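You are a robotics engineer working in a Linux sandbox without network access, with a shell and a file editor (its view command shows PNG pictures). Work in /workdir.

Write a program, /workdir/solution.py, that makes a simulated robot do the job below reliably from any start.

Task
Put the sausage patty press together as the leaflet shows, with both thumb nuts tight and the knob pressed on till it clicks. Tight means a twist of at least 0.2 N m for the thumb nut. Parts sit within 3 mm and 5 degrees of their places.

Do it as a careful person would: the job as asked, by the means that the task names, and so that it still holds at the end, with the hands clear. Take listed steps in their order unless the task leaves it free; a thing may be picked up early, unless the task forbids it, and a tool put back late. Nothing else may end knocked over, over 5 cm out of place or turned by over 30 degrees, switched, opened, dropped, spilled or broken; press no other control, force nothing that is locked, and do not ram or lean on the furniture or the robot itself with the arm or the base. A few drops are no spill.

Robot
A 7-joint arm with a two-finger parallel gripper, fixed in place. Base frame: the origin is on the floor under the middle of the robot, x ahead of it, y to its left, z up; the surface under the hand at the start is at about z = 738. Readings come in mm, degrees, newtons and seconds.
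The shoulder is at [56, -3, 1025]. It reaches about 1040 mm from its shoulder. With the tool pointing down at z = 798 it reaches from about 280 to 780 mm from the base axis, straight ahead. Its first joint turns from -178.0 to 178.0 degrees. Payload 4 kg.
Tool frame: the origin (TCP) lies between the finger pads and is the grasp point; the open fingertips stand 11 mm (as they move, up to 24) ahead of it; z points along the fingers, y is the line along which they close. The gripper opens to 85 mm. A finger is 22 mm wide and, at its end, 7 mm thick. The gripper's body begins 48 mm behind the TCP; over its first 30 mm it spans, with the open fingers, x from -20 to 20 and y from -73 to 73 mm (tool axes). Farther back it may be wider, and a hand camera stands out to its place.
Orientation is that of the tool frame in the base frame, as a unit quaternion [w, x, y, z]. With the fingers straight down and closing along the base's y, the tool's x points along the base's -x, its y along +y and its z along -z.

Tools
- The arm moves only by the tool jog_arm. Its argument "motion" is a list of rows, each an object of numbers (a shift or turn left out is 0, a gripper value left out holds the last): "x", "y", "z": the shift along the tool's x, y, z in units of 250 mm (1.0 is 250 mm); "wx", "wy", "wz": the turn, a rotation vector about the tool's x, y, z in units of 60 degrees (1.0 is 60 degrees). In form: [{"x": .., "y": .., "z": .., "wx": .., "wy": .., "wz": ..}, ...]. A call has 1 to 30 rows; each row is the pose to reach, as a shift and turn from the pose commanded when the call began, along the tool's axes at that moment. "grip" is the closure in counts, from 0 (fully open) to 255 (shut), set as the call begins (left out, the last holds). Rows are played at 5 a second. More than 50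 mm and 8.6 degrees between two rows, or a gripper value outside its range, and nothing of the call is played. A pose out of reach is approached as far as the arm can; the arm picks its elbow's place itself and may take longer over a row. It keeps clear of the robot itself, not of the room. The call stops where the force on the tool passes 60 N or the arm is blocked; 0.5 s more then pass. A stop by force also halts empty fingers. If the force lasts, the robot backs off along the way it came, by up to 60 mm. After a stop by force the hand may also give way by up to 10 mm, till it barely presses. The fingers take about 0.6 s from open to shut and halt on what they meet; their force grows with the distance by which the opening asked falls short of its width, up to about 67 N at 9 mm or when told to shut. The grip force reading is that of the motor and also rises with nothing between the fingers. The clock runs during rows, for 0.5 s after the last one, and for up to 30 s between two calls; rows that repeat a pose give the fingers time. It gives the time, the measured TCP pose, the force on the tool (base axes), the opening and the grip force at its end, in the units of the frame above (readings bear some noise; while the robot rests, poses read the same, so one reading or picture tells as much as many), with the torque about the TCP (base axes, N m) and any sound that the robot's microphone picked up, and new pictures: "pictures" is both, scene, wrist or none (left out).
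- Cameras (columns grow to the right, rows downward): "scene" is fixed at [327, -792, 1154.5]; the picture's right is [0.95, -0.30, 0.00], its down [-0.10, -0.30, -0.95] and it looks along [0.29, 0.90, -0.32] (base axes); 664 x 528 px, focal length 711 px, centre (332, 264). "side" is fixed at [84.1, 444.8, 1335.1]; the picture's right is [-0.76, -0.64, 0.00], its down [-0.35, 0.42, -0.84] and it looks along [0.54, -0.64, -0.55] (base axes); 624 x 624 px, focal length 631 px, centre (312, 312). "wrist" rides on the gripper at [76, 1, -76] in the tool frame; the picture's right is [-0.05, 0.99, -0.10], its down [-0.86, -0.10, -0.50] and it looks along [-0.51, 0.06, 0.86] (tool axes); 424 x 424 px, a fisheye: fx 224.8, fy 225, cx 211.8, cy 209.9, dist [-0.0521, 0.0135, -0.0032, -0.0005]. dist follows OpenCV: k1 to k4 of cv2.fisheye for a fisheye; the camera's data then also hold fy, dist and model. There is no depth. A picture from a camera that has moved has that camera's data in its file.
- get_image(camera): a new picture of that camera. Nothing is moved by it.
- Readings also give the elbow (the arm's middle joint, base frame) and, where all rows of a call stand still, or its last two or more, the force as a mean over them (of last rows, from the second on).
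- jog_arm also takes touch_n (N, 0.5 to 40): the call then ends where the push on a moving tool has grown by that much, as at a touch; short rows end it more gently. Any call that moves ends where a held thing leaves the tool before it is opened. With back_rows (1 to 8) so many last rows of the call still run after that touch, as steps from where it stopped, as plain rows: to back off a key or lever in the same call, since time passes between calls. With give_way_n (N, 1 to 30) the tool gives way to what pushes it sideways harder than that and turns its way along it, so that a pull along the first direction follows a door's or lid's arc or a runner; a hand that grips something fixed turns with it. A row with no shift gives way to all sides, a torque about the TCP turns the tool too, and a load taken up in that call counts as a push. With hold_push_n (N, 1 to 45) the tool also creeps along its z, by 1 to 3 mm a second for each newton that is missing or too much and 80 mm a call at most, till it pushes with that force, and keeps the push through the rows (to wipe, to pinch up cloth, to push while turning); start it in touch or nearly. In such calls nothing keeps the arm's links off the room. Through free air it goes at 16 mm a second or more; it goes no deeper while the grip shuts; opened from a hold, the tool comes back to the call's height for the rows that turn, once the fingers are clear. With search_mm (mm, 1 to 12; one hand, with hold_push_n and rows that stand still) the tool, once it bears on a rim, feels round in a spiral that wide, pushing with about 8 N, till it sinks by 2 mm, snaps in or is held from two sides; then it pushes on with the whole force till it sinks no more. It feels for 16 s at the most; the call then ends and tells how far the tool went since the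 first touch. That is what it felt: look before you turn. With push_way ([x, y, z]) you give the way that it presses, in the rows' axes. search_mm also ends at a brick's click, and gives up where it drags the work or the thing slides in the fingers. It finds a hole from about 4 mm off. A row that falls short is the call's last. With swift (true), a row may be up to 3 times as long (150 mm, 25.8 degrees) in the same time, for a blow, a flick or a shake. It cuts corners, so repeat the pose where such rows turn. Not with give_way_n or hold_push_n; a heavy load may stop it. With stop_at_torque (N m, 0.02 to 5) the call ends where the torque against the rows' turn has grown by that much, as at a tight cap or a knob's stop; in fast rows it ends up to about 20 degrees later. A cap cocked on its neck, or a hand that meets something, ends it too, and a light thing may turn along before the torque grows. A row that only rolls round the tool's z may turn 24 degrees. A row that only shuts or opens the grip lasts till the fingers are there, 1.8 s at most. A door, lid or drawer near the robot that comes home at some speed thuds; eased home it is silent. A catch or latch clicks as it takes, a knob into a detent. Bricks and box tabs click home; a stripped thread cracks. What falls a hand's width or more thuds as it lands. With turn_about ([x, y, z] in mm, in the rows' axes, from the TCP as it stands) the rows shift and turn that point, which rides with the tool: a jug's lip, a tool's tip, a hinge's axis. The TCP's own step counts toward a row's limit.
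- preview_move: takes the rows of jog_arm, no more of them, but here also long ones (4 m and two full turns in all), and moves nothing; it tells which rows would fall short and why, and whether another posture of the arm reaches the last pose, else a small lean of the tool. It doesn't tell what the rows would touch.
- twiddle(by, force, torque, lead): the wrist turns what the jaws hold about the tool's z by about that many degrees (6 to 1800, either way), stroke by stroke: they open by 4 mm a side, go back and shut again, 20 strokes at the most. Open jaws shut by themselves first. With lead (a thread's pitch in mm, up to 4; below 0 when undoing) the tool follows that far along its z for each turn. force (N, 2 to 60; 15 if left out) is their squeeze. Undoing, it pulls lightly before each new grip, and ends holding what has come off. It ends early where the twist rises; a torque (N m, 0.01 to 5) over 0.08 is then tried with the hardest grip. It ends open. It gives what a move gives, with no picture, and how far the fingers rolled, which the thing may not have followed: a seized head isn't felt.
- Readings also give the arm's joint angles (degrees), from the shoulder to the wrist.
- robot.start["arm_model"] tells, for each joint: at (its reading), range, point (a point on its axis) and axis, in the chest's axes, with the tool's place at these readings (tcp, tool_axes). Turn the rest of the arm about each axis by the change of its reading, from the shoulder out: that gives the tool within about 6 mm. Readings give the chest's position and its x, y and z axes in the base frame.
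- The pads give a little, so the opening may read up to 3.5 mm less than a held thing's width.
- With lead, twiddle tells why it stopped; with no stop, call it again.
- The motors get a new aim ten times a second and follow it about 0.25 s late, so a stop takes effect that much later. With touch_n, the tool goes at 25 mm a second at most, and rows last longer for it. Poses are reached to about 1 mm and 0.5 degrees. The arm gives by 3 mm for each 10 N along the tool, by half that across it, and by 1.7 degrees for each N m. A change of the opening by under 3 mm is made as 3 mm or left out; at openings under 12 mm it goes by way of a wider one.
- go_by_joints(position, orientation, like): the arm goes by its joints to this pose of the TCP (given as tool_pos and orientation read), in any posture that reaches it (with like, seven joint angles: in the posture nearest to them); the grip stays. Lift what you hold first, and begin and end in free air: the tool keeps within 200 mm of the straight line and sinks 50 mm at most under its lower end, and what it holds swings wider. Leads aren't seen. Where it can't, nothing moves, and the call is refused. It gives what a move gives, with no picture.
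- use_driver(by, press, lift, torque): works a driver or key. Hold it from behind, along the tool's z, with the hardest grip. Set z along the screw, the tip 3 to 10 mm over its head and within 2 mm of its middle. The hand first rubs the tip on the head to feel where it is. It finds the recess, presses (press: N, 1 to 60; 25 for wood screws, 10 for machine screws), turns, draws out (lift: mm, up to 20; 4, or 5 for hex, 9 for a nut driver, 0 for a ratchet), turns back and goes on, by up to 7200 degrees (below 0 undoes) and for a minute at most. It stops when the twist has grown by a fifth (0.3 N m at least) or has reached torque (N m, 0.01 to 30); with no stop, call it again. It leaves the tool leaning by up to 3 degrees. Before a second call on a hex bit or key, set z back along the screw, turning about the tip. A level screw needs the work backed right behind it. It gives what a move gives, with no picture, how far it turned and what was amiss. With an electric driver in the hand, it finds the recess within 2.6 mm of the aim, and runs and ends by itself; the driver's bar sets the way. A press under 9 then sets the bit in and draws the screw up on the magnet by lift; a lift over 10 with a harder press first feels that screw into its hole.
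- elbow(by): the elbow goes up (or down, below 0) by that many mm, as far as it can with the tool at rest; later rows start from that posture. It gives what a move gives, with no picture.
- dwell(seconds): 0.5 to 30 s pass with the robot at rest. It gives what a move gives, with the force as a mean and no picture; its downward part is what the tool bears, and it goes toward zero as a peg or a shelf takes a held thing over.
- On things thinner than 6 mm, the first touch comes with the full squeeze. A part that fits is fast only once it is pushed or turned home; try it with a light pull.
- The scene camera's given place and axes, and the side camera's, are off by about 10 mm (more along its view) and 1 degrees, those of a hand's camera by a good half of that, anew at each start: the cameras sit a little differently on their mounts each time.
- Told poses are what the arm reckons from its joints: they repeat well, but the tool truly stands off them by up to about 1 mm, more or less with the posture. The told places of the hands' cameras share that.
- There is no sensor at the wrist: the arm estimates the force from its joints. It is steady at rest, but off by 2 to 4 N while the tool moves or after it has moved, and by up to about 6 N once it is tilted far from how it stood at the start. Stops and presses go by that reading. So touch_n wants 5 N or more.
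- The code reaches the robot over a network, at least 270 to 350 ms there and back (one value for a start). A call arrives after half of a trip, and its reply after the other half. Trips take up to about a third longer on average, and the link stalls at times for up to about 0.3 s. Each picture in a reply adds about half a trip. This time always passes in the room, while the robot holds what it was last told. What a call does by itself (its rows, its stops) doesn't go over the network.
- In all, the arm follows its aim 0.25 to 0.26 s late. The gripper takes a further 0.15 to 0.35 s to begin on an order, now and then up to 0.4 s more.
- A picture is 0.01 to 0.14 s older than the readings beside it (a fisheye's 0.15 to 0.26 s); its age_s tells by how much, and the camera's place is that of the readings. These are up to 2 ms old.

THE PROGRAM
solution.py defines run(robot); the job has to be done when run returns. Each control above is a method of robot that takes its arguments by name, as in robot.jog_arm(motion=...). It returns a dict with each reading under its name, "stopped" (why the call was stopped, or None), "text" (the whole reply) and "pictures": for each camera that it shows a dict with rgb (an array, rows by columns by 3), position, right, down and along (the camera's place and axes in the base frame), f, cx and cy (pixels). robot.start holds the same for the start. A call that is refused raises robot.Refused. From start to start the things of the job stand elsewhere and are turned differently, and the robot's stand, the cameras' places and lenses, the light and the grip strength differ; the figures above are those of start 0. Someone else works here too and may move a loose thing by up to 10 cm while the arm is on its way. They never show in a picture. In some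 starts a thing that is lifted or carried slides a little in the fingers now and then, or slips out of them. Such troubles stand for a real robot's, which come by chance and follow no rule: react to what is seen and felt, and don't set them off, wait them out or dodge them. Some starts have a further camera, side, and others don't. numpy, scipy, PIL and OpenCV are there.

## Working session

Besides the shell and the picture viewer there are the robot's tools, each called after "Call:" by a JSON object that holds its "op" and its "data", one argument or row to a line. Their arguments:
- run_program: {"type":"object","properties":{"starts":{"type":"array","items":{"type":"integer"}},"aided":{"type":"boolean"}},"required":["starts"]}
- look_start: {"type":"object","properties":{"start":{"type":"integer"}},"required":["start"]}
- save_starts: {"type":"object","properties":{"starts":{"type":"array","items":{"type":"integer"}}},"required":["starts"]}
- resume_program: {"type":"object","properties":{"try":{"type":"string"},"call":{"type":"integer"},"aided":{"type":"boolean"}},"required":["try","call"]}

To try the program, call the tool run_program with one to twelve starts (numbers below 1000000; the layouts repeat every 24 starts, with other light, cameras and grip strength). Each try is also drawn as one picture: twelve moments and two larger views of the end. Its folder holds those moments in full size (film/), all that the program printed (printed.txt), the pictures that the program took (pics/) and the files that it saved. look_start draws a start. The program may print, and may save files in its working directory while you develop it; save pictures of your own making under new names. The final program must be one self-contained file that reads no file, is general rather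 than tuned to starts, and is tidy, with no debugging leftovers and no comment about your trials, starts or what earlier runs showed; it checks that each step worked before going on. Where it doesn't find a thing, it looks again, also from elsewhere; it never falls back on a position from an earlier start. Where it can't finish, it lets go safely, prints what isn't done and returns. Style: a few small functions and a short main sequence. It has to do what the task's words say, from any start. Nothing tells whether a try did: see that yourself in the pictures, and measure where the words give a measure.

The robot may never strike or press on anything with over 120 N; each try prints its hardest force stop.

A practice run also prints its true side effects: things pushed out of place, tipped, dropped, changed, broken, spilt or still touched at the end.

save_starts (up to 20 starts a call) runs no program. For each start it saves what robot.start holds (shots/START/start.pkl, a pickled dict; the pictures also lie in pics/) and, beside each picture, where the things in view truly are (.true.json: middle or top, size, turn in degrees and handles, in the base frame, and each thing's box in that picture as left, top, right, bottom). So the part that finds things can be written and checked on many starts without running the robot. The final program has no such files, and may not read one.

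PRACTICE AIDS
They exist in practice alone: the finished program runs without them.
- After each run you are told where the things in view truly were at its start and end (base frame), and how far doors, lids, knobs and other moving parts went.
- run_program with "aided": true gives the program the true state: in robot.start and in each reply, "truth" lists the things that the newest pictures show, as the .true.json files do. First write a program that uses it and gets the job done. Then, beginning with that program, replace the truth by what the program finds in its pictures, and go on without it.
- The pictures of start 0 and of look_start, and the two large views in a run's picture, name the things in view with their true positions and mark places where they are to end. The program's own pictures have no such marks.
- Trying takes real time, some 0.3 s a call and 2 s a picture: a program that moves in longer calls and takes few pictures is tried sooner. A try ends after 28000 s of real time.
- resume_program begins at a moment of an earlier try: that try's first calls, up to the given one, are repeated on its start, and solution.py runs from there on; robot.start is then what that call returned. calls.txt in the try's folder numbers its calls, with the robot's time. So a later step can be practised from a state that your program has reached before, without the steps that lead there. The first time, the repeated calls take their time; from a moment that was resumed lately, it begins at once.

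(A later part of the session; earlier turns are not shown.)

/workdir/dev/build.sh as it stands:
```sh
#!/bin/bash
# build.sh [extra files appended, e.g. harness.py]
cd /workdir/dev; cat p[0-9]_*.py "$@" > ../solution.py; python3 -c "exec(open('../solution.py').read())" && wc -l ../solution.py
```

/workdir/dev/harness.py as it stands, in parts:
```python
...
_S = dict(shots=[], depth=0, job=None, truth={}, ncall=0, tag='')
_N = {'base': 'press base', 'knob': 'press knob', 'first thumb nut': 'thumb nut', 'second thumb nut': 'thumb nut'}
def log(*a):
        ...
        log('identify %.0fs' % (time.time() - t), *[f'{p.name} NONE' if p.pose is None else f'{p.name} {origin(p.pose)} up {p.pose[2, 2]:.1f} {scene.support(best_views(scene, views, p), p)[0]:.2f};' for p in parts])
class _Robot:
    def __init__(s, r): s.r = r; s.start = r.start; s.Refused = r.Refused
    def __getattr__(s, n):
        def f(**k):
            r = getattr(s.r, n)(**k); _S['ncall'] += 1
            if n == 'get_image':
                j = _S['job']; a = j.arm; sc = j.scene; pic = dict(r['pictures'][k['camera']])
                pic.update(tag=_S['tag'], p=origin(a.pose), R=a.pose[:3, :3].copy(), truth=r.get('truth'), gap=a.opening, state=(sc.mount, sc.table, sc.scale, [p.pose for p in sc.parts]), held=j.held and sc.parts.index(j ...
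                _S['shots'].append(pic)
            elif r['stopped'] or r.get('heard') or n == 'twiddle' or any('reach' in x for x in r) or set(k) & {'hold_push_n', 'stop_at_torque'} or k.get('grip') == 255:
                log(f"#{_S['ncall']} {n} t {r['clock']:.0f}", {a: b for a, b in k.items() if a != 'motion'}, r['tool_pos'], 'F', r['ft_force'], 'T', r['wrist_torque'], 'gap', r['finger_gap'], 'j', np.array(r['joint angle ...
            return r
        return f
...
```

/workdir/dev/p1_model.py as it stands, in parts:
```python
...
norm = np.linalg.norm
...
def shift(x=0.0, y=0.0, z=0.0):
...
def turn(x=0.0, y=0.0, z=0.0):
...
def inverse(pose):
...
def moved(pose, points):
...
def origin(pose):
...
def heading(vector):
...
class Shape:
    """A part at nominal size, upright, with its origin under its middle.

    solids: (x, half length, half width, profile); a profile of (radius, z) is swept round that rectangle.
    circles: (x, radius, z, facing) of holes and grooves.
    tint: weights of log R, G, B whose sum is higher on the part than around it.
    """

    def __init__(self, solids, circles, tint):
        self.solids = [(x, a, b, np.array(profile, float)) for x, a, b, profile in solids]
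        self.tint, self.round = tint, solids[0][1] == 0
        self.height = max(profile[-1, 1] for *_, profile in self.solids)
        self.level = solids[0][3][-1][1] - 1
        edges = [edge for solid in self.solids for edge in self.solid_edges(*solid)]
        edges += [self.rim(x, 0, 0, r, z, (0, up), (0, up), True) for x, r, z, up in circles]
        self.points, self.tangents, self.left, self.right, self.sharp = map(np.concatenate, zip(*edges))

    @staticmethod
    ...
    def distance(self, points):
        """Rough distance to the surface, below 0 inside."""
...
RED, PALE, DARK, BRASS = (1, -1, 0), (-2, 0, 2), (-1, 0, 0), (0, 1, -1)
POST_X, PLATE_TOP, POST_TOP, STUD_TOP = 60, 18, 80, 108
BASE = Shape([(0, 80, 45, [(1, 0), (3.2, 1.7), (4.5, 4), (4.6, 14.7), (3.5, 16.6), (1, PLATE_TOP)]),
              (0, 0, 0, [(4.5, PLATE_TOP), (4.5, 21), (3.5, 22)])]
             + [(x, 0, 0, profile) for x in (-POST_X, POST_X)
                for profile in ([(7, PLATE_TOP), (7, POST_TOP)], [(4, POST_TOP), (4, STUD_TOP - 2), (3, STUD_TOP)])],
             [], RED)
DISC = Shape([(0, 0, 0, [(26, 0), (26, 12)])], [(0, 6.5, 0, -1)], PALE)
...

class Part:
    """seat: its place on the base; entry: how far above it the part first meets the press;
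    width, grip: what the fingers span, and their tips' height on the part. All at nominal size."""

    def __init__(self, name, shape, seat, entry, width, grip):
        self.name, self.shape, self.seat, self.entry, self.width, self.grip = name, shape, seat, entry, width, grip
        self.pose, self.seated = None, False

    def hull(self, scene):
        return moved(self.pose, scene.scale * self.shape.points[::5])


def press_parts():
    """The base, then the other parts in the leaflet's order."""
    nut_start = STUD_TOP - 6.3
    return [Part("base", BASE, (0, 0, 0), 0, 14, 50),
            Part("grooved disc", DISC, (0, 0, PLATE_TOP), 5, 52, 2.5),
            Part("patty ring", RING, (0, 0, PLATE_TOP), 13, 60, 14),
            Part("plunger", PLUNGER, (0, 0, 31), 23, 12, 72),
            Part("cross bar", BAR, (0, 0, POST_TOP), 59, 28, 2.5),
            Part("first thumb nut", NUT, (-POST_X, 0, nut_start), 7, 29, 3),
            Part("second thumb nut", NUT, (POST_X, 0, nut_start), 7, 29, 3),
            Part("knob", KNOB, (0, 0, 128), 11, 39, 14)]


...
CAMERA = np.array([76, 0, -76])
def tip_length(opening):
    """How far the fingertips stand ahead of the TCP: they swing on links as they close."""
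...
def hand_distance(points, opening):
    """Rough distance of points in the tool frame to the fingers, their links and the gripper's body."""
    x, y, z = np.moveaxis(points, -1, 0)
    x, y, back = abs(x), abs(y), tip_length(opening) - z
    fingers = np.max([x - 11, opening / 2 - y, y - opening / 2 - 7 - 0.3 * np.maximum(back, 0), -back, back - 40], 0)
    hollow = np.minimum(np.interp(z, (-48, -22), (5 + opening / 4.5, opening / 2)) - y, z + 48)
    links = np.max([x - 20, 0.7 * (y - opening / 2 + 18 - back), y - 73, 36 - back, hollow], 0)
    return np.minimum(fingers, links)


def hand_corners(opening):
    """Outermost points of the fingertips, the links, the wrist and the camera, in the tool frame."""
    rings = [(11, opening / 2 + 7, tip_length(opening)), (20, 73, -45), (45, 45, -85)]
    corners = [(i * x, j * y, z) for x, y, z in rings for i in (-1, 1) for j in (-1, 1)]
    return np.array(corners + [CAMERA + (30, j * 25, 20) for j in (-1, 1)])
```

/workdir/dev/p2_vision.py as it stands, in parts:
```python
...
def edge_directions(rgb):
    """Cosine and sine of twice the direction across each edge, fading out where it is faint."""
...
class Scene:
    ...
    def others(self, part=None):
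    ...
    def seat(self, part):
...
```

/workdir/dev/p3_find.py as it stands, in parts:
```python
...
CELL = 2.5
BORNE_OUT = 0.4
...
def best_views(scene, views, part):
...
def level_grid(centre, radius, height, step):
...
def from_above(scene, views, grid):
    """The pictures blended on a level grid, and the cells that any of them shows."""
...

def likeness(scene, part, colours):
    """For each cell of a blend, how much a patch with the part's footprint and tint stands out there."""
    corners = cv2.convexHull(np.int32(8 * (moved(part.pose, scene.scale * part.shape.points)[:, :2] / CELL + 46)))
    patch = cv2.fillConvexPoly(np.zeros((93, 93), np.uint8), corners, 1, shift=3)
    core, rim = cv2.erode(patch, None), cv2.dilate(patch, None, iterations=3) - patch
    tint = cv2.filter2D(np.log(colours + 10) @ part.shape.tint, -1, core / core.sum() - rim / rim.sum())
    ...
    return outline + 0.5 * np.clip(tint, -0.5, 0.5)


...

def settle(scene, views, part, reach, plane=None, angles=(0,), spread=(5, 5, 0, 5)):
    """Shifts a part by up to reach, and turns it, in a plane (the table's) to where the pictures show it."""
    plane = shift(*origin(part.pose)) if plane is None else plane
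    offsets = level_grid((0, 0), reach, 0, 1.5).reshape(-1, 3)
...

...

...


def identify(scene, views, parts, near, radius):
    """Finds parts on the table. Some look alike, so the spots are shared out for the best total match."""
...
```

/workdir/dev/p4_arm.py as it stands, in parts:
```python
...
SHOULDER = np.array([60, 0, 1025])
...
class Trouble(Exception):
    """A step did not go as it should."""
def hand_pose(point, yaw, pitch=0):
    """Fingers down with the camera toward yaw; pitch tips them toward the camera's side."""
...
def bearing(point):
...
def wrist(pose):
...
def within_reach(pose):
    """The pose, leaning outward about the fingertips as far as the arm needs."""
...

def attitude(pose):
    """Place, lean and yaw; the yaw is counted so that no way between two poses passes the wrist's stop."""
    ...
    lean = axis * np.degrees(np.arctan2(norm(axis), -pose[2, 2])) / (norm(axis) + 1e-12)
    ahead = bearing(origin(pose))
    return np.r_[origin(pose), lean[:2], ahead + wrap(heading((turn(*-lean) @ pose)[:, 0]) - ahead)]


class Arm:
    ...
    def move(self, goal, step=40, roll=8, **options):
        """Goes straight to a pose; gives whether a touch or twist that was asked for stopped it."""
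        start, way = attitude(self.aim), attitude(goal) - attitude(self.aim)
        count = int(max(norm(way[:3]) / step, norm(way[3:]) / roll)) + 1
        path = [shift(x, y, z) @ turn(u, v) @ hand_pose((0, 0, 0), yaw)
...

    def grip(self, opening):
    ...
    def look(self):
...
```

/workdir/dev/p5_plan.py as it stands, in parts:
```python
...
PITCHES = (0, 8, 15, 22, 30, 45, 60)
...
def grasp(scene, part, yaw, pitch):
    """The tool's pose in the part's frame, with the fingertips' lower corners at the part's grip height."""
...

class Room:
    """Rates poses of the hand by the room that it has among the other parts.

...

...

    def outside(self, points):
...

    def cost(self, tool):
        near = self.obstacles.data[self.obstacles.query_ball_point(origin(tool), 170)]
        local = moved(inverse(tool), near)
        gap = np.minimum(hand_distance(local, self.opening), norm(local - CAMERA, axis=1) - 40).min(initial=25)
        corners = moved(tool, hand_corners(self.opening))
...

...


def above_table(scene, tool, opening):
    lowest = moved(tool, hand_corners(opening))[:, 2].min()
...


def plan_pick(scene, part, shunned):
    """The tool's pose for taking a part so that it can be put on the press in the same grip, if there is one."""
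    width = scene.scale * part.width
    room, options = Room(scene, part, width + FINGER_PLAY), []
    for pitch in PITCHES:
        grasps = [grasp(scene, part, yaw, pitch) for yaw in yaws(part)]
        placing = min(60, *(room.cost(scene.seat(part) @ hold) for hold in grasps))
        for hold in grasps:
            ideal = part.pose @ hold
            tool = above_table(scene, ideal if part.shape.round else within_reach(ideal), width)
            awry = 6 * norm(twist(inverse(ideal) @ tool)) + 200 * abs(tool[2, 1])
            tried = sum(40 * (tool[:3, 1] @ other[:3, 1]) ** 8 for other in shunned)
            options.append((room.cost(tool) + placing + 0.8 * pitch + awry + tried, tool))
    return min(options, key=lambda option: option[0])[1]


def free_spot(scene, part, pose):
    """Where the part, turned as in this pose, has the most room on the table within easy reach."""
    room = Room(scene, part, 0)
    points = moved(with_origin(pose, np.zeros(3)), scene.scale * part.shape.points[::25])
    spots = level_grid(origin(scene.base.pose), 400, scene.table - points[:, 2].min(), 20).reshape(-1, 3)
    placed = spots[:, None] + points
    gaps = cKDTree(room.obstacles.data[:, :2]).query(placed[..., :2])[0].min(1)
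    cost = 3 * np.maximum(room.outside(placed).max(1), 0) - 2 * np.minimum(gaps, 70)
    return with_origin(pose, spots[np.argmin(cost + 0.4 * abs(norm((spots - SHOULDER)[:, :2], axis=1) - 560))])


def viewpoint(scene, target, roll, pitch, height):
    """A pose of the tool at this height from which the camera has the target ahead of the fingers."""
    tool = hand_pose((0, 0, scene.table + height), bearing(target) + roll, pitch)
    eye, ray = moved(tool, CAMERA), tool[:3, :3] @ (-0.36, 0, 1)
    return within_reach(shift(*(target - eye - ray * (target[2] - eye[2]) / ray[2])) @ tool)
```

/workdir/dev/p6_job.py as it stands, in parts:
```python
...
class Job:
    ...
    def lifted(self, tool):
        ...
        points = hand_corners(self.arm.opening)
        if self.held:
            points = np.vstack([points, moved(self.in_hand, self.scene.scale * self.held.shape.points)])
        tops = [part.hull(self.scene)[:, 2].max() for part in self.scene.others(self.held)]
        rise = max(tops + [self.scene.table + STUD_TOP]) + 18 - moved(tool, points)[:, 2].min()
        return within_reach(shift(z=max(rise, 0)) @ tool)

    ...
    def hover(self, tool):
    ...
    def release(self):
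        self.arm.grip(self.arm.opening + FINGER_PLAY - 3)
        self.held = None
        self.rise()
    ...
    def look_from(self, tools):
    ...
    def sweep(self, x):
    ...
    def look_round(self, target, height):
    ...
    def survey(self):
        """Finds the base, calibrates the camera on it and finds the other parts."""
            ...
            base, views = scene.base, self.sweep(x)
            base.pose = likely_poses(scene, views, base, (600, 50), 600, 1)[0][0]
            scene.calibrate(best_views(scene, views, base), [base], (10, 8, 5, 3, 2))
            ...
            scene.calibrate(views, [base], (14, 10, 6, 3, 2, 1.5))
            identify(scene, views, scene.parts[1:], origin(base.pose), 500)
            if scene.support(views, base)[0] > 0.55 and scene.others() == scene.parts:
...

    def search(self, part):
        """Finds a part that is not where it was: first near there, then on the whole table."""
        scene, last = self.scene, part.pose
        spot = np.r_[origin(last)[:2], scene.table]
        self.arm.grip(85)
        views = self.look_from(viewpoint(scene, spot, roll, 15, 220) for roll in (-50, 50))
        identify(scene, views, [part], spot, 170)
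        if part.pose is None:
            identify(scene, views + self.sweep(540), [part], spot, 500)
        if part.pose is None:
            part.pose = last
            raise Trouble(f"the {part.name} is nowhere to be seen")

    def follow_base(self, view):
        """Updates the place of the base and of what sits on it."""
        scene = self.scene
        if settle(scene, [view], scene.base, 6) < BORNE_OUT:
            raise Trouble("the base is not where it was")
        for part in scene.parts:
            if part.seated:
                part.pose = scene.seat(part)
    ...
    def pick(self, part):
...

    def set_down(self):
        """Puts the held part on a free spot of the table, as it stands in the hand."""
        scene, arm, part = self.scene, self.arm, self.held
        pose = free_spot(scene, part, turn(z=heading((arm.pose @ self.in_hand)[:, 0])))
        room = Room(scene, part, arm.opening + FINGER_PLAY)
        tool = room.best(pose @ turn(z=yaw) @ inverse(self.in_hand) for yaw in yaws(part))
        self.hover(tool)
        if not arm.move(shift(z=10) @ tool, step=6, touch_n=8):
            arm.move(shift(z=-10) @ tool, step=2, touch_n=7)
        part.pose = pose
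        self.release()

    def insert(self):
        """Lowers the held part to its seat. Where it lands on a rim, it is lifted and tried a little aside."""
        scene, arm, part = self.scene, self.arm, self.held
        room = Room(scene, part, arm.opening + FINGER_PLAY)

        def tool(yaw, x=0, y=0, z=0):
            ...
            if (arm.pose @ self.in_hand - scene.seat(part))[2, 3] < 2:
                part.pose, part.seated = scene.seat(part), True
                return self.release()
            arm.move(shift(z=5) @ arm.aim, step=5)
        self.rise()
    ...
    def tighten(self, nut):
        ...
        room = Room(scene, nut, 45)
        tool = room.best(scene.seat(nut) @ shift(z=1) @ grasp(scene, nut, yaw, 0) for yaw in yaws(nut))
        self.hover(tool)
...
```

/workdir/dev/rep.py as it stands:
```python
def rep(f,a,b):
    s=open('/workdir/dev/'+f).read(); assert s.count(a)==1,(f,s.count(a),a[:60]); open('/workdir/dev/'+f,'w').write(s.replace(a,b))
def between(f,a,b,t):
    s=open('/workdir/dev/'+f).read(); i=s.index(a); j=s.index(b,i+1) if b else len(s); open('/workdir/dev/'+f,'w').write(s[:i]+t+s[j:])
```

View /workdir/dev/a.png

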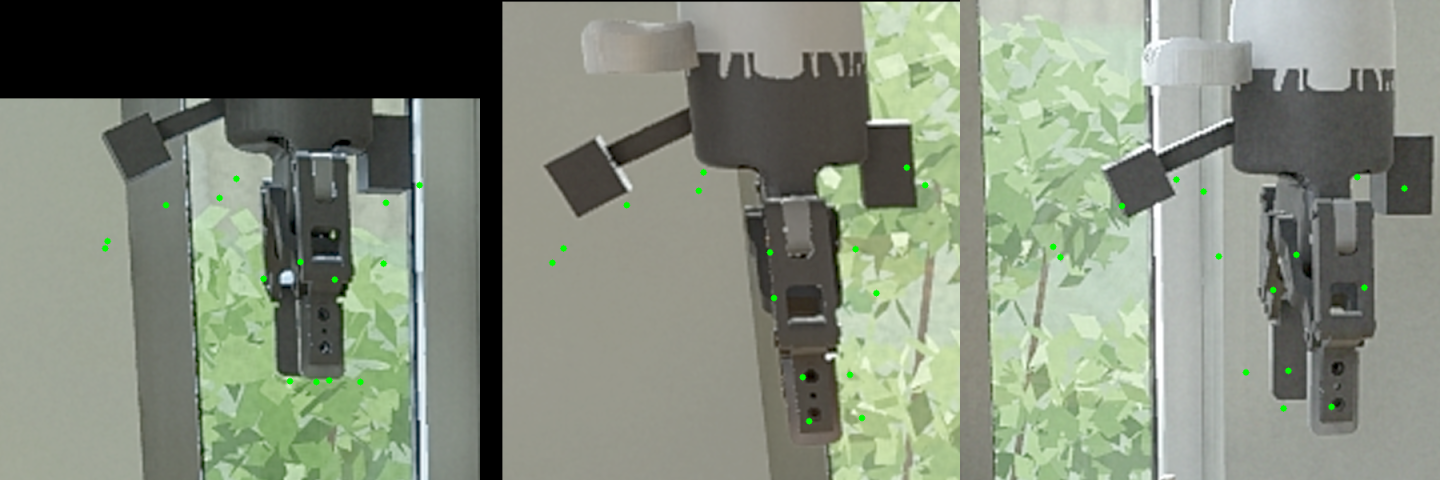

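```bash
cd /workdir/dev && python3 - <<'E'
from rep import *
f='p1_model.py'
rep(f,'''than around it.
    """

    def __init__(self, solids, circles, tint):''','''than around it.
    tilts: those at which it can rest on the table.
    """

    def __init__(self, solids, circles, tint, tilts=(0,)):''')
rep(f,"self.tint, self.round = tint, solids[0][1] == 0","self.tint, self.tilts, self.round = tint, tilts, solids[0][1] == 0")
rep(f,"        self.level = solids[0][3][-1][1] - 1\n","")
between(f,'DISC = ','class Part','''DISC = Shape([(0, 0, 0, [(26, 0), (26, 12)])], [(0, 5.5, 0, -1)], PALE, (0, 90, 180))
RING = Shape([(0, 0, 0, [(30, 0), (30, 36)])], [(0, 26.7, 36, 1), (0, 27, 0, -1)], DARK, (0, 90))
PLUNGER = Shape([(0, 0, 0, [(24.5, 0), (25.8, 1.2), (26, 11)]), (0, 0, 0, [(6, 12), (6, 107), (5, 108)])],
                [], PALE, (0, 102))
BAR = Shape([(0, 79, 13, [(1, 0), (1, 14)])],
            [(x, r, 14, 1) for x, r in ((-POST_X, 4.3), (0, 6.3), (POST_X, 4.3))], RED)
NUT = Shape([(0, 0, 0, [(14.5, 4), (14.5, 16)]), (0, 0, 0, [(9, 0), (9, 4)])],
            [(0, 4, 16, 1), (0, 4.4, 0, -1)], BRASS, (0, 90, 180))
KNOB = Shape([(0, 0, 0, [(10.5, 0), (10.5, 12), (19.5, 18.5), (19.5, 30), (12.5, 35)])],
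             [(0, 6.5, 0, -1)], DARK, (0, 64, 90, 180))


''')
rep(f,"and their tips' height on the part.","and at what height on the part.")
rep(f,'''        return moved(self.pose, scene.scale * self.shape.points[::5])
''','''        return moved(self.pose, scene.scale * self.shape.points[::5])

    def middle(self, scene):
        return moved(self.pose, (0, 0, scene.scale * self.shape.height / 2))

    def upright(self):
        return self.pose[2, 2] > 0.98
''')
between(f,'    return [Part("base"','\n\n# ---','''    return [Part("base", BASE, (0, 0, 0), 0, 14, 60),
            Part("grooved disc", DISC, (0, 0, PLATE_TOP), 5, 52, 9),
            Part("patty ring", RING, (0, 0, PLATE_TOP), 13, 60, 22),
            Part("plunger", PLUNGER, (0, 0, 31), 23, 12, 80),
            Part("cross bar", BAR, (0, 0, POST_TOP), 59, 28, 7),
            Part("first thumb nut", NUT, (-POST_X, 0, nut_start), 7, 29, 12),
            Part("second thumb nut", NUT, (POST_X, 0, nut_start), 7, 29, 12),
            Part("knob", KNOB, (0, 0, 128), 11, 39.5, 24)]
''')
rep(f,'''    return np.minimum(fingers, links)
''','''    return np.minimum(fingers, links)


def wrist_distance(points):
    """Rough distance of points in the tool frame to the camera and the wrist."""
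    barrel = np.maximum(norm(points[:, :2], axis=1) - 55, points[:, 2] + 72)
    return np.minimum(barrel, norm(points - CAMERA - (9, 0, -14), axis=1) - 30)
''')
between(f,'    rings = [(11',None,'''    rings = [(11, opening / 2 + 7, tip_length(opening)), (20, 73, -45), (55, 30, -72), (45, 45, -310)]
    corners = [(i * x, j * y, z) for x, y, z in rings for i in (-1, 1) for j in (-1, 1)]
    return np.array(corners + [CAMERA + (18, j * 18, 4) for j in (-1, 1)])
''')

f='p3_find.py'
between(f,'def likeness','def settle','''def resting(scene, part, tilt, yaw=0):
    """The part's pose when it rests with its middle over the origin."""
    pose = turn(z=yaw) @ turn(y=tilt) @ shift(z=-scene.scale * part.shape.height / 2)
    return shift(z=-moved(pose, scene.scale * part.shape.points)[:, 2].min()) @ pose


def likeness(scene, part, tints, edges):
    """For each cell of a blend, how much a patch with the part's footprint and tint stands out there."""
    columns = np.array([level_grid((0, 0), 46 * CELL, z, CELL) for z in range(2, 32, 4)])
    patch = np.uint8(scene.distance(part, columns).min(0) < 0.5)
    core, rim = cv2.erode(patch, None), cv2.dilate(patch, None, iterations=3) - patch
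    contrast = cv2.filter2D(tints, -1, core / core.sum() - rim / rim.sum())
    model = edge_directions(np.float32(np.dstack([patch + 0.3 * core] * 3)) * 4)
    outline = sum(cv2.filter2D(edges[..., k], -1, model[..., k]) for k in (0, 1)) / norm(model, axis=2).sum()
    return outline + 0.5 * np.clip(contrast, -0.5, 0.5)


def likely_poses(scene, views, part, near, radius, tilt=0):
    """The poses, at the level of the point near, where the part's likeness is highest, with their likeness."""
    size = scene.scale * part.shape.solids[0][3].max(0)
    grid = level_grid(near, radius, near[2] + (size[0] if tilt % 180 else size[1] - 1), CELL)
    colours, allowed = from_above(scene, views, grid)
    tints, edges = np.log(colours + 10) @ part.shape.tint, edge_directions(colours)
    for other in scene.others(part):
        allowed &= scene.distance(other, level_grid(near, radius, near[2] + 10, CELL)) > 8
    headings = range(0, 180, 4) if not part.shape.round else range(0, 360, 10) if tilt % 180 else [0]
    poses, scores = [resting(scene, part, tilt, yaw) for yaw in headings], []
    for part.pose in poses:
        scores.append(likeness(scene, part, tints, edges))
    score, best = np.max(scores, 0) * allowed, np.argmax(scores, 0)
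    peaks = np.argwhere((score == ndimage.maximum_filter(score, 11)) & (score > 0.01))
    peaks = sorted(map(tuple, peaks), key=lambda cell: -score[cell])[:1 + radius // 45]
    return [(shift(*grid[cell][:2], near[2]) @ poses[best[cell]], score[cell]) for cell in peaks]


''')
rep(f,"plane = shift(*origin(part.pose)) if","plane = shift(*part.middle(scene)) if")
between(f,'def identify',None,'''def sightings(scene, views, part, near, radius, tilts=(0,)):
    """Rating, middle and pose of each spot where the pictures may show the part."""
    found = []
    for tilt in tilts:
        for part.pose, score in likely_poses(scene, views, part, near, radius, tilt):
            angles = range(0, 360, 10) if tilt % 180 else (0,)
            support = settle(scene, best_views(scene, views, part), part, 9, angles=angles)
            if support > BORNE_OUT:
                found.append((support + score, part.middle(scene), part.pose))
    part.pose = None
    return found


def identify(scene, views, parts):
    """Finds the loose parts. Some look alike, so the spots are shared out for the best total rating."""
    found = [(row, *seen) for row, part in enumerate(parts)
             for seen in sightings(scene, views, part, origin(scene.base.pose), 500)]
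    spots = np.array([middle for _, _, middle, _ in found])
    ratings, poses = np.zeros((len(parts), len(found))), {}
    for row, rating, middle, pose in sorted(found, key=lambda seen: seen[1]):
        column = np.argmax(norm((spots - middle)[:, :2], axis=1) < 22)
        ratings[row, column], poses[row, column] = rating, pose
    for row, column in zip(*linear_sum_assignment(ratings, maximize=True)):
        parts[row].pose = poses.get((row, column))
''')

f='p4_arm.py'
rep(f,'''        start, way = attitude(self.aim), attitude(goal) - attitude(self.aim)
''','''        start = attitude(self.aim, self.reply["joint angles"][6])
        way = attitude(goal) - start
''')
rep(f,"def attitude(pose):","def attitude(pose, roll=0):")
rep(f,"ahead = bearing(origin(pose))","ahead = bearing(origin(pose)) + roll")

f='p5_plan.py'
between(f,'PITCHES','class Room','''PITCHES = (0, 8, 15, 22, 30, 45, 58, -20, -33, -45)
FINGER_PLAY = 16


def yaws(part):
    return range(0, 360, 15 if part.shape.round else 180)


def grasps(scene, part, pitch):
    """Poses of the tool, at this pitch, whose fingers close level across the part."""
    low = moved(part.pose, (0, 0, scene.scale * part.grip)) - (0, 0, 9)
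    low[2] = max(low[2], part.hull(scene)[:, 2].min() + 2.5)
    corner = 11 if pitch >= 0 else -11
    leaning = shift(x=pitch / 5 - corner) @ turn(y=pitch) @ shift(x=corner, z=-tip_length(scene.scale * part.width))
    axis = part.pose[:3, 2 if part.shape.round else 0]
    headings = yaws(part) if abs(axis[2]) > 0.98 else (heading(axis), heading(-axis))
    return [hand_pose(low, yaw) @ leaning for yaw in headings]


def most_upright(scene, part, in_hand):
    """The smallest tilt at which a part that is held so can be set down, with the hand clear of the table."""
    for tilt in (sign * tilt for tilt in part.shape.tilts for sign in (1, -1)):
        tool = resting_tool(scene, part, in_hand, tilt)
        if tool[2, 2] < -0.45 and moved(tool, hand_corners(0)[4:])[:, 2].min() > 5:
            break
    return tilt


def resting_tool(scene, part, in_hand, tilt):
    """The tool's pose when the part that it holds rests at the origin with this tilt."""
    tool = hand_pose((0, 0, 0), 0, heading((-in_hand[2, 2], in_hand[0, 2])) - tilt)
    return shift(*origin(resting(scene, part, tilt)) - origin(tool @ in_hand)) @ tool


''')
rep(f,"query_ball_point(origin(tool), 170)","query_ball_point(moved(tool, (0, 0, -100)), 180)")
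rep(f,"norm(local - CAMERA, axis=1) - 40)","wrist_distance(local))")
between(f,'def above_table','def viewpoint','''def plan_pick(scene, part, shunned):
    """The tool's pose for taking a part: so that it can go on the press if it is upright, else be turned up."""
    width = scene.scale * part.width
    room, options = Room(scene, part, width + FINGER_PLAY), []
    for pitch in PITCHES:
        tools = grasps(scene, part, pitch)
        hold = inverse(part.pose) @ tools[0]
        placing = min(60, *(room.cost(scene.seat(part) @ turn(z=yaw) @ hold) for yaw in yaws(part)))
        for tool in tools:
            if not part.upright():
                placing = 3 * abs(most_upright(scene, part, inverse(tool) @ part.pose))
            if not part.shape.round:
                tool = within_reach(tool)
                tool = shift(z=abs(tool[2, 1]) * (width / 2 + 7)) @ tool
            tried = sum(40 * (tool[:3, 1] @ other[:3, 1]) ** 8 for other in shunned)
            options.append((room.cost(tool) + placing + 0.8 * abs(pitch) + 600 * abs(tool[2, 1]) + tried, tool))
    return min(options, key=lambda option: option[0])[1]


def plan_set_down(scene, part, in_hand):
    """The tool's pose for putting the held part, as upright as it can, on a free spot within easy reach."""
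    room = Room(scene, part, scene.scale * part.width + FINGER_PLAY)
    tilt = most_upright(scene, part, in_hand)
    level = resting_tool(scene, part, in_hand, tilt)
    points = moved(in_hand, scene.scale * part.shape.points[::25])
    taken = cKDTree(room.obstacles.data[:, :2])

    def cost(tool):
        placed = moved(tool, points)
        crowded = 3 * max(60 - taken.query(placed[:, :2])[0].min(), 0) + 4 * max(room.outside(placed).max() + 10, 0)
        return room.cost(tool) + crowded + 0.4 * abs(norm((origin(tool) - SHOULDER)[:2]) - 520)

    spots = level_grid(origin(scene.base.pose), 390, scene.table, 30).reshape(-1, 3)
    return min((shift(*spot) @ turn(z=bearing(spot) + roll) @ level for spot in spots[room.outside(spots) < 0]
                for roll in ((-100, -70, 70, 100) if tilt else range(-90, 91, 45))), key=cost)


''')

f='p6_job.py'
rep(f,"(600, 50), 600, 1)[0][0]","(600, 50, scene.table), 600)[0][0]")
rep(f,"identify(scene, views, scene.parts[1:], origin(base.pose), 500)","identify(scene, views, scene.parts[1:])")
between(f,'    def search','    def follow_base','''    def search(self, part):
        """Finds a part that is not where it was, however it lies: first near there, then on the whole table."""
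        scene, last = self.scene, part.pose
        spot = np.r_[part.middle(scene)[:2], scene.table]
        self.arm.grip(85)
        views = self.look_from(viewpoint(scene, spot, roll, 15, 220) for roll in (-60, 60))
        for radius in (150, 450):
            found = sightings(scene, views, part, spot, radius, part.shape.tilts)
            if found:
                _, middle, part.pose = max(found, key=lambda seen: seen[0])
                close = self.look_round(middle, 120)
                found = sightings(scene, close, part, np.r_[middle[:2], scene.table], 40, part.shape.tilts)
            if found:
                part.pose = max(found, key=lambda seen: seen[0])[2]
                return
            views += self.sweep(540)
        part.pose = last
        raise Trouble(f"the {part.name} is nowhere to be seen")

''')
between(f,'    def set_down','    def insert','''    def set_down(self):
        """Puts the held part on a free spot of the table."""
        tool = plan_set_down(self.scene, self.held, self.in_hand)
        self.hover(tool)
        if not self.arm.move(shift(z=10) @ tool, step=6, touch_n=8):
            self.arm.move(shift(z=-10) @ tool, step=2, touch_n=7)
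        self.release()

''')
rep(f,'''        self.arm.grip(self.arm.opening + FINGER_PLAY - 3)
''','''        if self.held:
            self.held.pose = self.arm.pose @ self.in_hand
        self.arm.grip(self.arm.opening + FINGER_PLAY - 3)
''')
rep(f,'''        else:
            if self.held:
                self.held.pose = self.arm.pose @ self.in_hand
''','''        else:
''')
rep(f,'''                part.pose, part.seated = scene.seat(part), True
                return self.release()
''','''                self.release()
                part.pose = scene.seat(part)
                part.seated = settle(scene, [arm.look()], part, 3) > BORNE_OUT
                if not part.seated:
                    raise Trouble(f"the {part.name} is not seen on its seat")
                return
''')
s=open(f).read(); s=s.replace("room.best(scene.seat(nut) @ shift(z=1) @ grasp(scene, nut, yaw, 0) for yaw in yaws(nut))","shift(z=1.5) @ room.best(grasps(scene, nut, 0))"); open(f,'w').write(s)
f='harness.py'
between(f,'def identify','class _Robot','''_sightings = sightings
def sightings(scene, views, part, *a, **k):
    _S['quiet'] = 1; t = time.time(); r = _sightings(scene, views, part, *a, **k); _S['quiet'] = 0; out = []
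    for rating, m, part.pose in sorted(r, key=lambda x: -x[0])[:4 if len(a) > 2 else 2]:
        out.append(f'{rating:.2f}({scene.support(best_views(scene, views, part), part)[0]:.2f}) {m.round().astype(int)} t{np.degrees(np.arccos(np.clip(part.pose[2, 2], -1, 1))):.0f};')
    part.pose = None
    log(f"sight {part.name} v{len(_S['shots']) - 1} {time.time() - t:.0f}s", *out, 'TRUE', [(t['centre'], t['tilt']) for t in (_S['shots'][-1]['truth'] or []) if t['name'] == _N.get(part.name, part.name)]); return r
''')
E
cat > exp_flip.py <<'E'


def run(robot):
    """dev: turn parts upside down / on the side on purpose, then recover"""
    job = Job(robot); job.survey(); sc = job.scene
    n = int(__import__('os').getcwd().split('start')[-1])
    for i in [(1, 3), (2, 7), (5,)][n % 3]:
        part = sc.parts[i]; job.pick(part)
        real = globals()['most_upright']; old = part.shape.tilts
        job.arm.move(shift(z=-200) @ job.arm.aim, step=6, touch_n=8); job.release()
        for goal in (90, 180)[:1 if i == 3 else 2]:
            goal = 102 if i == 3 else goal
            room = Room(sc, part, sc.scale * part.width + 16); pp = plan_pick
            T = [t for t in grasps(sc, part, 58 if i == 3 else 45) if goal < 180 or t[:3, 0] @ part.pose[:3, 2] > 0]
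            globals()['plan_pick'] = lambda *a: room.best(T); job.pick(part); globals()['plan_pick'] = pp
            globals()['most_upright'] = lambda *a: goal; job.set_down(); globals()['most_upright'] = real
        if i == 2: part.shape.tilts = (0, 90, 180)
        for _ in range(4):
            job.search(part)
            if part.upright(): break
            job.pick(part); job.set_down()
E
./build.sh exp_flip.py harness.py
cat > lg.sh <<'E'
#!/bin/bash
# lg.sh run pattern
for d in /workdir/runs/$1*; do echo "== $(basename $d)"; grep -E "$2" $d/log.txt | sed 's/stopped in row//; s/the force on the tool changed.*/TOUCH/; s/  */ /g; s/\.0\b//g; s/\b0\././g; s/ thumb//; s/grooved //; s/patty //; s/cross //' | cut -c1-${3:-200}; done
E
chmod +x lg.sh
```

```text
1003 ../solution.py
```

Call:
{"op": "run_program", "data": {
  "starts": [3,7,2,6,13,8],
  "aided": true
}}

```text
start 3: the program ran to its end; ended at 613 s after 289 calls; force stops 0; side effects: none; picture: runs/014_start3/film.png
truly, at the start (base frame, mm): press base middle [585.0, -101.0, 791.0], turned -119.0 degrees; grooved disc middle [478.0, -286.0, 747.0], turned -68.0 degrees; patty ring middle [747.0, 56.0, 757.0], turned 122.0 degrees; plunger middle [582.0, 82.0, 791.0], turned 169.0 degrees; cross bar middle [726.0, -164.0, 747.0], turned -121.0 degrees; thumb nut middle [447.0, -108.0, 748.0], turned -23.0 degrees; thumb nut middle [465.0, 143.0, 748.0], turned 18.0 degrees; press knob middle [629.0, -257.0, 757.0], turned 66.0 degrees
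truly, at the end (base frame, mm): press base middle [585.0, -101.0, 791.0], turned -119.0 degrees; grooved disc middle [556.0, -250.0, 747.0], turned 36.0 degrees; patty ring middle [747.0, 56.0, 757.0], turned 122.0 degrees; plunger middle [645.0, 80.0, 791.0], turned 143.0 degrees; cross bar middle [726.0, -164.0, 747.0], turned -121.0 degrees; thumb nut middle [447.0, -108.0, 748.0], turned -23.0 degrees; thumb nut middle [465.0, 143.0, 748.0], turned 18.0 degrees; press knob middle [629.0, -257.0, 757.0], turned 66.0 degrees; leaflet middle [905.0, -66.0, 871.0], turned -93.0 degrees; sausage patty middle [576.0, -337.0, 751.0], turned -173.0 degrees

start 7: the program ran to its end; ended at 630 s after 296 calls; force stops 0; side effects: none; picture: runs/014_start7/film.png
truly, at the start (base frame, mm): press base middle [552.0, 323.0, 797.0], turned 45.0 degrees; grooved disc middle [670.0, 60.0, 751.0], turned -112.0 degrees; patty ring middle [735.0, 101.0, 762.0], turned -119.0 degrees; plunger middle [729.0, 404.0, 797.0], turned -163.0 degrees; cross bar middle [472.0, 148.0, 752.0], turned -105.0 degrees; thumb nut middle [783.0, 248.0, 753.0], turned -105.0 degrees; thumb nut middle [690.0, 170.0, 753.0], turned 148.0 degrees; press knob middle [506.0, 518.0, 762.0], turned 85.0 degrees
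truly, at the end (base frame, mm): press base middle [552.0, 323.0, 797.0], turned 45.0 degrees; grooved disc middle [670.0, 60.0, 751.0], turned -112.0 degrees; patty ring middle [582.0, 144.0, 762.0], turned 137.0 degrees; plunger middle [729.0, 404.0, 797.0], turned -163.0 degrees; cross bar middle [472.0, 148.0, 752.0], turned -105.0 degrees; thumb nut middle [783.0, 248.0, 753.0], turned -105.0 degrees; thumb nut middle [690.0, 170.0, 753.0], turned 148.0 degrees; press knob middle [372.0, 292.0, 762.0], turned -129.0 degrees; sausage patty middle [575.0, -42.0, 755.0], turned -162.0 degrees

start 2: the program ran to its end; ended at 202 s after 95 calls; force stops 0; side effects: none; picture: runs/014_start2/film.png
truly, at the start (base frame, mm): press base middle [610.0, 183.0, 794.0], turned 8.0 degrees; grooved disc middle [804.0, 323.0, 749.0], turned -54.0 degrees; patty ring middle [577.0, 14.0, 760.0], turned 128.0 degrees; plunger middle [691.0, 373.0, 794.0], turned -56.0 degrees; cross bar middle [732.0, 50.0, 749.0], turned -37.0 degrees; thumb nut middle [604.0, 348.0, 750.0], turned -88.0 degrees; thumb nut middle [471.0, -6.0, 750.0], turned -131.0 degrees; press knob middle [480.0, 285.0, 759.0], turned -150.0 degrees; sausage patty middle [643.0, -110.0, 752.0], turned -156.0 degrees; biscuit bottom middle [641.0, -185.0, 753.0], turned 179.0 degrees; sausage patty middle [721.0, -111.0, 752.0], turned -86.0 degrees; biscuit bottom middle [720.0, -186.0, 753.0], turned -111.0 degrees; small sheet pan middle [721.0, -148.0, 746.0], turned -91.0 degrees
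truly, at the end (base frame, mm): press base middle [610.0, 183.0, 794.0], turned 8.0 degrees; grooved disc middle [804.0, 323.0, 749.0], turned -54.0 degrees; patty ring middle [577.0, 14.0, 760.0], turned 128.0 degrees; plunger middle [691.0, 373.0, 794.0], turned -56.0 degrees; cross bar middle [732.0, 50.0, 749.0], turned -37.0 degrees; thumb nut middle [604.0, 348.0, 750.0], turned -88.0 degrees; thumb nut middle [462.0, 154.0, 750.0], turned 147.0 degrees; press knob middle [480.0, 285.0, 759.0], turned -150.0 degrees; sausage patty middle [643.0, -110.0, 752.0], turned -156.0 degrees; biscuit bottom middle [641.0, -185.0, 753.0], turned 179.0 degrees; sausage patty middle [721.0, -111.0, 752.0], turned -86.0 degrees; small sheet pan middle [721.0, -148.0, 746.0], turned -91.0 degrees

start 6: the program ran to its end; ended at 107 s after 54 calls; force stops 0; side effects: press disc is still touched; picture: runs/014_start6/film.png
truly, at the start (base frame, mm): press base middle [658.0, 270.0, 801.0], turned 157.0 degrees; grooved disc middle [777.0, 29.0, 756.0], turned 64.0 degrees; patty ring middle [522.0, -105.0, 767.0], turned 111.0 degrees; plunger middle [660.0, 370.0, 801.0], turned 23.0 degrees; cross bar middle [660.0, 49.0, 756.0], turned -39.0 degrees; thumb nut middle [559.0, 428.0, 757.0], turned -100.0 degrees; thumb nut middle [537.0, 116.0, 757.0], turned -2.0 degrees; press knob middle [491.0, 311.0, 766.0], turned -14.0 degrees; sausage patty middle [673.0, -122.0, 760.0], turned 179.0 degrees; biscuit bottom middle [640.0, -191.0, 761.0], turned 154.0 degrees
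truly, at the end (base frame, mm): press base middle [658.0, 270.0, 801.0], turned 157.0 degrees; grooved disc middle [777.0, 28.0, 879.0], turned 66.0 degrees; patty ring middle [522.0, -105.0, 767.0], turned 111.0 degrees; plunger middle [660.0, 370.0, 801.0], turned 23.0 degrees; cross bar middle [660.0, 49.0, 756.0], turned -39.0 degrees; thumb nut middle [559.0, 428.0, 757.0], turned -100.0 degrees; thumb nut middle [537.0, 116.0, 757.0], turned -2.0 degrees; press knob middle [491.0, 311.0, 766.0], turned -14.0 degrees; sausage patty middle [673.0, -122.0, 760.0], turned 179.0 degrees; sausage patty middle [743.0, -156.0, 760.0], turned -111.0 degrees; leaflet middle [966.0, 197.0, 875.0], turned -88.0 degrees; sausage patty middle [812.0, -191.0, 760.0], turned -41.0 degrees; small sheet pan middle [726.0, -191.0, 754.0], turned -116.0 degrees; biscuit bottom middle [640.0, -191.0, 761.0], turned 154.0 degrees; biscuit bottom middle [709.0, -225.0, 761.0], turned -136.0 degrees; biscuit bottom middle [779.0, -259.0, 761.0], turned -66.0 degrees
^^^^^^^^^^^
  File "solution.py", line 562, in move
    stopped = self.play(path[first:first + 20], **options)
  File "solution.py", line 549, in play
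    stopped = self.call("jog_arm", motion=motion, **options)
  File "solution.py", line 531, in call
    self.reply = getattr(self.robot, name)(**arguments)
                 ~~~~~~~~~~~~~~~~~~~~~~~~~^^^^^^^^^^^^^
  File "solution.py", line 988, in f
    r = getattr(s.r, n)(**k); _S['ncall'] += 1
           ~~~~~~~~~~~~^^
Refused: row 1 steps farther than a row can; nothing moved

start 13: the program ran to its end; ended at 495 s after 228 calls; force stops 0; side effects: none; picture: runs/014_start13/film.png
truly, at the start (base frame, mm): press base middle [490.0, -12.0, 784.0], turned -53.0 degrees; grooved disc middle [552.0, 193.0, 738.0], turned -45.0 degrees; patty ring middle [752.0, -15.0, 749.0], turned -87.0 degrees; plunger middle [583.0, 331.0, 784.0], turned -142.0 degrees; cross bar middle [674.0, 94.0, 739.0], turned -168.0 degrees; thumb nut middle [696.0, 308.0, 740.0], turned -61.0 degrees; thumb nut middle [635.0, 225.0, 740.0], turned 62.0 degrees; press knob middle [749.0, 248.0, 749.0], turned -7.0 degrees; biscuit bottom middle [569.0, -271.0, 743.0], turned -160.0 degrees; sausage patty middle [543.0, -200.0, 743.0], turned -135.0 degrees; freezer tray middle [565.0, -466.0, 739.0], turned -43.0 degrees; biscuit bottom middle [645.0, -244.0, 743.0], turned -90.0 degrees; small sheet pan middle [633.0, -208.0, 736.0], turned -70.0 degrees; sausage patty middle [620.0, -173.0, 743.0], turned -65.0 degrees; tray cover middle [756.0, -422.0, 777.0], turned -80.0 degrees; biscuit bottom middle [722.0, -216.0, 743.0], turned -20.0 degrees
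truly, at the end (base frame, mm):

start 8: the program ran to its end; ended at 254 s after 121 calls; force stops 0; side effects: none; picture: runs/014_start8/film.png
truly, at the start (base frame, mm): press base middle [623.0, 203.0, 798.0], turned -89.0 degrees; grooved disc middle [748.0, 144.0, 754.0], turned -155.0 degrees; patty ring middle [486.0, 330.0, 764.0], turned -125.0 degrees; plunger middle [490.0, 537.0, 798.0], turned -11.0 degrees; cross bar middle [679.0, 380.0, 754.0], turned -100.0 degrees; thumb nut middle [497.0, 190.0, 755.0], turned 7.0 degrees; thumb nut middle [568.0, 457.0, 755.0], turned -169.0 degrees; press knob middle [595.0, 545.0, 764.0], turned 90.0 degrees; sausage patty middle [568.0, -13.0, 757.0], turned -165.0 degrees; sausage patty middle [647.0, -27.0, 757.0], turned -95.0 degrees
truly, at the end (base frame, mm):
```

```bash
cd /workdir && for n in 3 7 2 13 8; do echo == $n; sed -n '/> pick/,$p' runs/014_start$n/log.txt | grep -E "sight|PRINT|UNREACH" | sed 's/  */ /g; s/\.0\b//g; s/\b0\././g; s/ thumb//; s/grooved //; s/patty //' | cut -c1-200; done; tail -22 runs/014_start6/log.txt | head -8 | cut -c1-200
```

```text
== 3
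 sight disc v16 2s 2.03(.91) [435 50 748] t180; 2.03(.91) [435 50 748] t0; TRUE [([434, 50, 747], 180)]
 #94 jog_arm t 207 {} [381.5, 41.4, 882.4] F [-1.4, -1.6, .4] T [.17, -.15, .1] gap 85.1 j [-9.5 4. .3] None UNREACHED
 sight disc v20 1s 2.05(.90) [435 50 748] t180; 2.04(.88) [435 49 748] t0; TRUE [([434, 50, 747], 180)]
 sight disc v24 2s 1.81(.80) [726 -36 766] t90; 1.28(.43) [ 807 -164 766] t90; 1.28(.44) [ 645 -111 766] t90; TRUE [([726, -35, 765], 90)]
 sight disc v28 1s 1.78(.79) [726 -36 766] t90; TRUE [([726, -35, 765], 90)]
 sight disc v32 2s 1.79(.80) [ 526 -252 766] t90; 1.47(.90) [ 576 -339 748] t0; 1.32(.75) [ 576 -339 748] t180; 1.27(.50) [ 546 -317 766] t90; TRUE [([526, -251, 765], 90)]
 sight disc v36 1s 1.76(.78) [ 526 -252 766] t90; TRUE [([526, -251, 765], 90)]
 sight disc v40 2s 1.98(.89) [ 556 -250 748] t0; 1.85(.76) [ 556 -250 748] t180; 1.48(.91) [ 654 -364 748] t0; 1.47(.91) [ 576 -339 748] t0; TRUE [([556, -250, 747], 0)]
 sight disc v44 1s 1.98(.86) [ 556 -250 748] t0; 1.84(.71) [ 556 -250 748] t180; TRUE [([556, -250, 747], 0)]
 sight plunger v50 2s 1.61(.72) [373 -73 758] t102; TRUE [([373, -72, 756], 102)]
 #251 jog_arm t 534 {} [334.7, -67.8, 882] F [-.6, -1.2, 1] T [.13, .12, -.03] gap 85.1 j [-31. 13. 29.2] None UNREACHED
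 sight plunger v54 1s 1.32(.54) [372 -72 758] t102; TRUE [([373, -72, 756], 102)]
 sight plunger v58 2s 1.69(.67) [645 79 793] t0; TRUE [([645, 80, 791], 0)]
 sight plunger v62 1s 1.79(.72) [645 79 793] t0; TRUE [([645, 80, 791], 0)]
== 7
 sight ring v16 2s 1.85(.76) [583 144 763] t0; 1.85(.76) [583 144 763] t180; TRUE [([582, 144, 762], 180)]
 sight ring v20 1s 1.83(.75) [582 144 763] t0; 1.80(.72) [582 144 763] t180; TRUE [([582, 144, 762], 180)]
 sight knob v24 2s 1.88(.86) [455 543 763] t0; 1.55(.57) [452 543 762] t64; 1.52(.55) [455 544 765] t90; TRUE [([455, 543, 762], 0)]
 sight knob v28 1s 1.94(.90) [455 543 763] t0; 1.49(.35) [455 543 762] t64; 1.47(.49) [454 544 765] t90; TRUE [([455, 543, 762], 0)]
 sight knob v36 2s 1.94(.83) [342 294 763] t0; 1.84(.73) [341 293 763] t180; 1.55(.50) [341 295 762] t64; 1.42(.48) [341 293 765] t90; TRUE []
 sight knob v40 1s 1.82(.77) [341 293 763] t180; 1.65(.60) [341 293 763] t0; 1.60(.42) [340 293 762] t64; 1.40(.42) [341 293 765] t90; TRUE []
 sight knob v44 3s 1.85(.80) [697 294 765] t90; 1.58(.54) [698 295 762] t64; 1.38(.46) [698 296 763] t0; .98(.44) [843 162 765] t90; TRUE [([698, 294, 764], 90)]
 sight knob v48 2s 1.85(.80) [698 294 765] t90; 1.50(.42) [696 296 762] t64; 1.41(.49) [697 294 763] t0; TRUE [([698, 294, 764], 90)]
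 sight knob v52 3s 1.89(.82) [430 379 762] t64; 1.78(.77) [431 379 765] t90; 1.54(.53) [429 379 763] t0; TRUE [([430, 378, 761], 65)]
 sight knob v56 1s 1.85(.80) [430 378 762] t64; 1.67(.64) [431 378 765] t90; 1.45(.44) [429 377 763] t0; TRUE [([430, 378, 761], 65)]
 #272 jog_arm t 578 {} [384.2, 307.8, 906.2] F [.1, -2.5, .8] T [.28, .15, -.08] gap 38 j [ 16. 117.6 3.6] None UNREACHED
 #276 jog_arm t 590 {} [381.8, 301.2, 880.4] F [.5, -3.7, 1.1] T [.57, -.04, -.35] gap 51.6 j [ -1.9 117.5 -.9] None UNREACHED
 sight knob v60 2s 1.90(.86) [372 293 763] t0; 1.58(.57) [372 292 762] t64; 1.55(.57) [371 293 765] t90; TRUE [([372, 292, 762], 0)]
 sight knob v64 1s 1.98(.91) [372 292 763] t0; 1.48(.48) [371 293 762] t64; 1.44(.47) [371 294 765] t90; TRUE [([372, 292, 762], 0)]
== 2
 sight first nut v16 2s 2.05(.84) [461 155 749] t0; 1.94(.73) [461 155 749] t180; TRUE [([604, 348, 750], 0), ([462, 154, 750], 180)]
 sight first nut v20 1s 2.07(.86) [461 155 749] t0; 1.96(.75) [461 155 749] t180; TRUE [([604, 348, 750], 0), ([462, 154, 750], 180)]
== 13
 sight ring v16 3s 1.86(.78) [431 199 750] t180; 1.85(.78) [431 200 750] t0; TRUE []
 sight ring v20 1s 1.87(.78) [431 199 750] t0; 1.84(.75) [431 199 750] t180; TRUE []
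 sight knob v28 2s 1.97(.86) [311 139 750] t0; 1.82(.71) [311 139 750] t180; 1.58(.54) [313 140 749] t64; 1.44(.49) [312 138 752] t90; TRUE []
 #156 jog_arm t 341 {} [289.6, 120.8, 871.7] F [.2, .8, -.7] T [-.13, 0, .06] gap 85.3 j [-38. 16.9 43.7] None UNREACHED
 sight knob v32 1s 1.88(.77) [311 139 750] t180; 1.68(.57) [310 140 750] t0; 1.48(.46) [312 138 749] t64; 1.36(.29) [312 137 752] t90; TRUE []
 sight knob v36 2s 1.90(.82) [671 -12 752] t90; 1.52(.50) [670 -14 749] t64; 1.38(.45) [672 -13 750] t0; .83(.42) [ 700 -134 752] t90; TRUE []
 sight knob v40 1s 1.94(.83) [671 -12 752] t90; 1.64(.55) [671 -14 749] t64; 1.52(.51) [671 -12 750] t0; TRUE []
 sight knob v44 2s 1.91(.87) [671 -11 750] t0; 1.49(.52) [669 -11 749] t64; 1.40(.49) [669 -11 752] t90; TRUE []
 sight knob v48 1s 1.98(.92) [670 -11 750] t0; 1.43(.45) [669 -13 749] t64; 1.32(.43) [670 -13 752] t90; TRUE []
== 8
 sight first nut v15 1s 1.33(.48) [494 111 761] t90; 1.32(.50) [497 105 755] t0; 1.24(.42) [496 106 755] t180; TRUE [([495, 110, 761], 90), ([568, 457, 755], 0)]
 sight first nut v19 1s 1.34(.51) [495 109 761] t90; 1.33(.43) [496 106 755] t0; TRUE [([495, 110, 761], 90), ([568, 457, 755], 0)]
 sight first nut v23 1s 1.96(.87) [508 115 755] t0; 1.81(.72) [508 115 755] t180; 1.25(.40) [507 111 761] t90; 1.05(.43) [536 19 761] t90; TRUE []
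 sight first nut v27 1s 1.91(.82) [508 115 755] t0; 1.79(.70) [508 115 755] t180; 1.24(.45) [511 115 761] t90; TRUE []
  settle grooved disc v11 0.72->0.88 d(tool) [-1.4  0.2 -1.4] rot 0.1 err [-1.3  0.9  3.3] tilt 0.3/0 
  #50 jog_arm t 103 {'grip': 255} [768.4, 33.4, 779.2] F [0.3, 1.1, 0.5] T [-0.05, 0.19, 0.1] gap 49.2 j [ 41.    6.6 -58.3] None   
  settle grooved disc v12 0.74->0.74 d(tool) [ 0. -0.  0.] rot 0.1 err [-0.3  0.9  3.3] tilt 0.3/0 
 > set_down call 53
 PRINT ^^^^^^^^^^^
  File "solution.py", line 562, in move
    stopped = self.play(path[first:first + 20], **options)
  File "solution.py", line 549, in play
```

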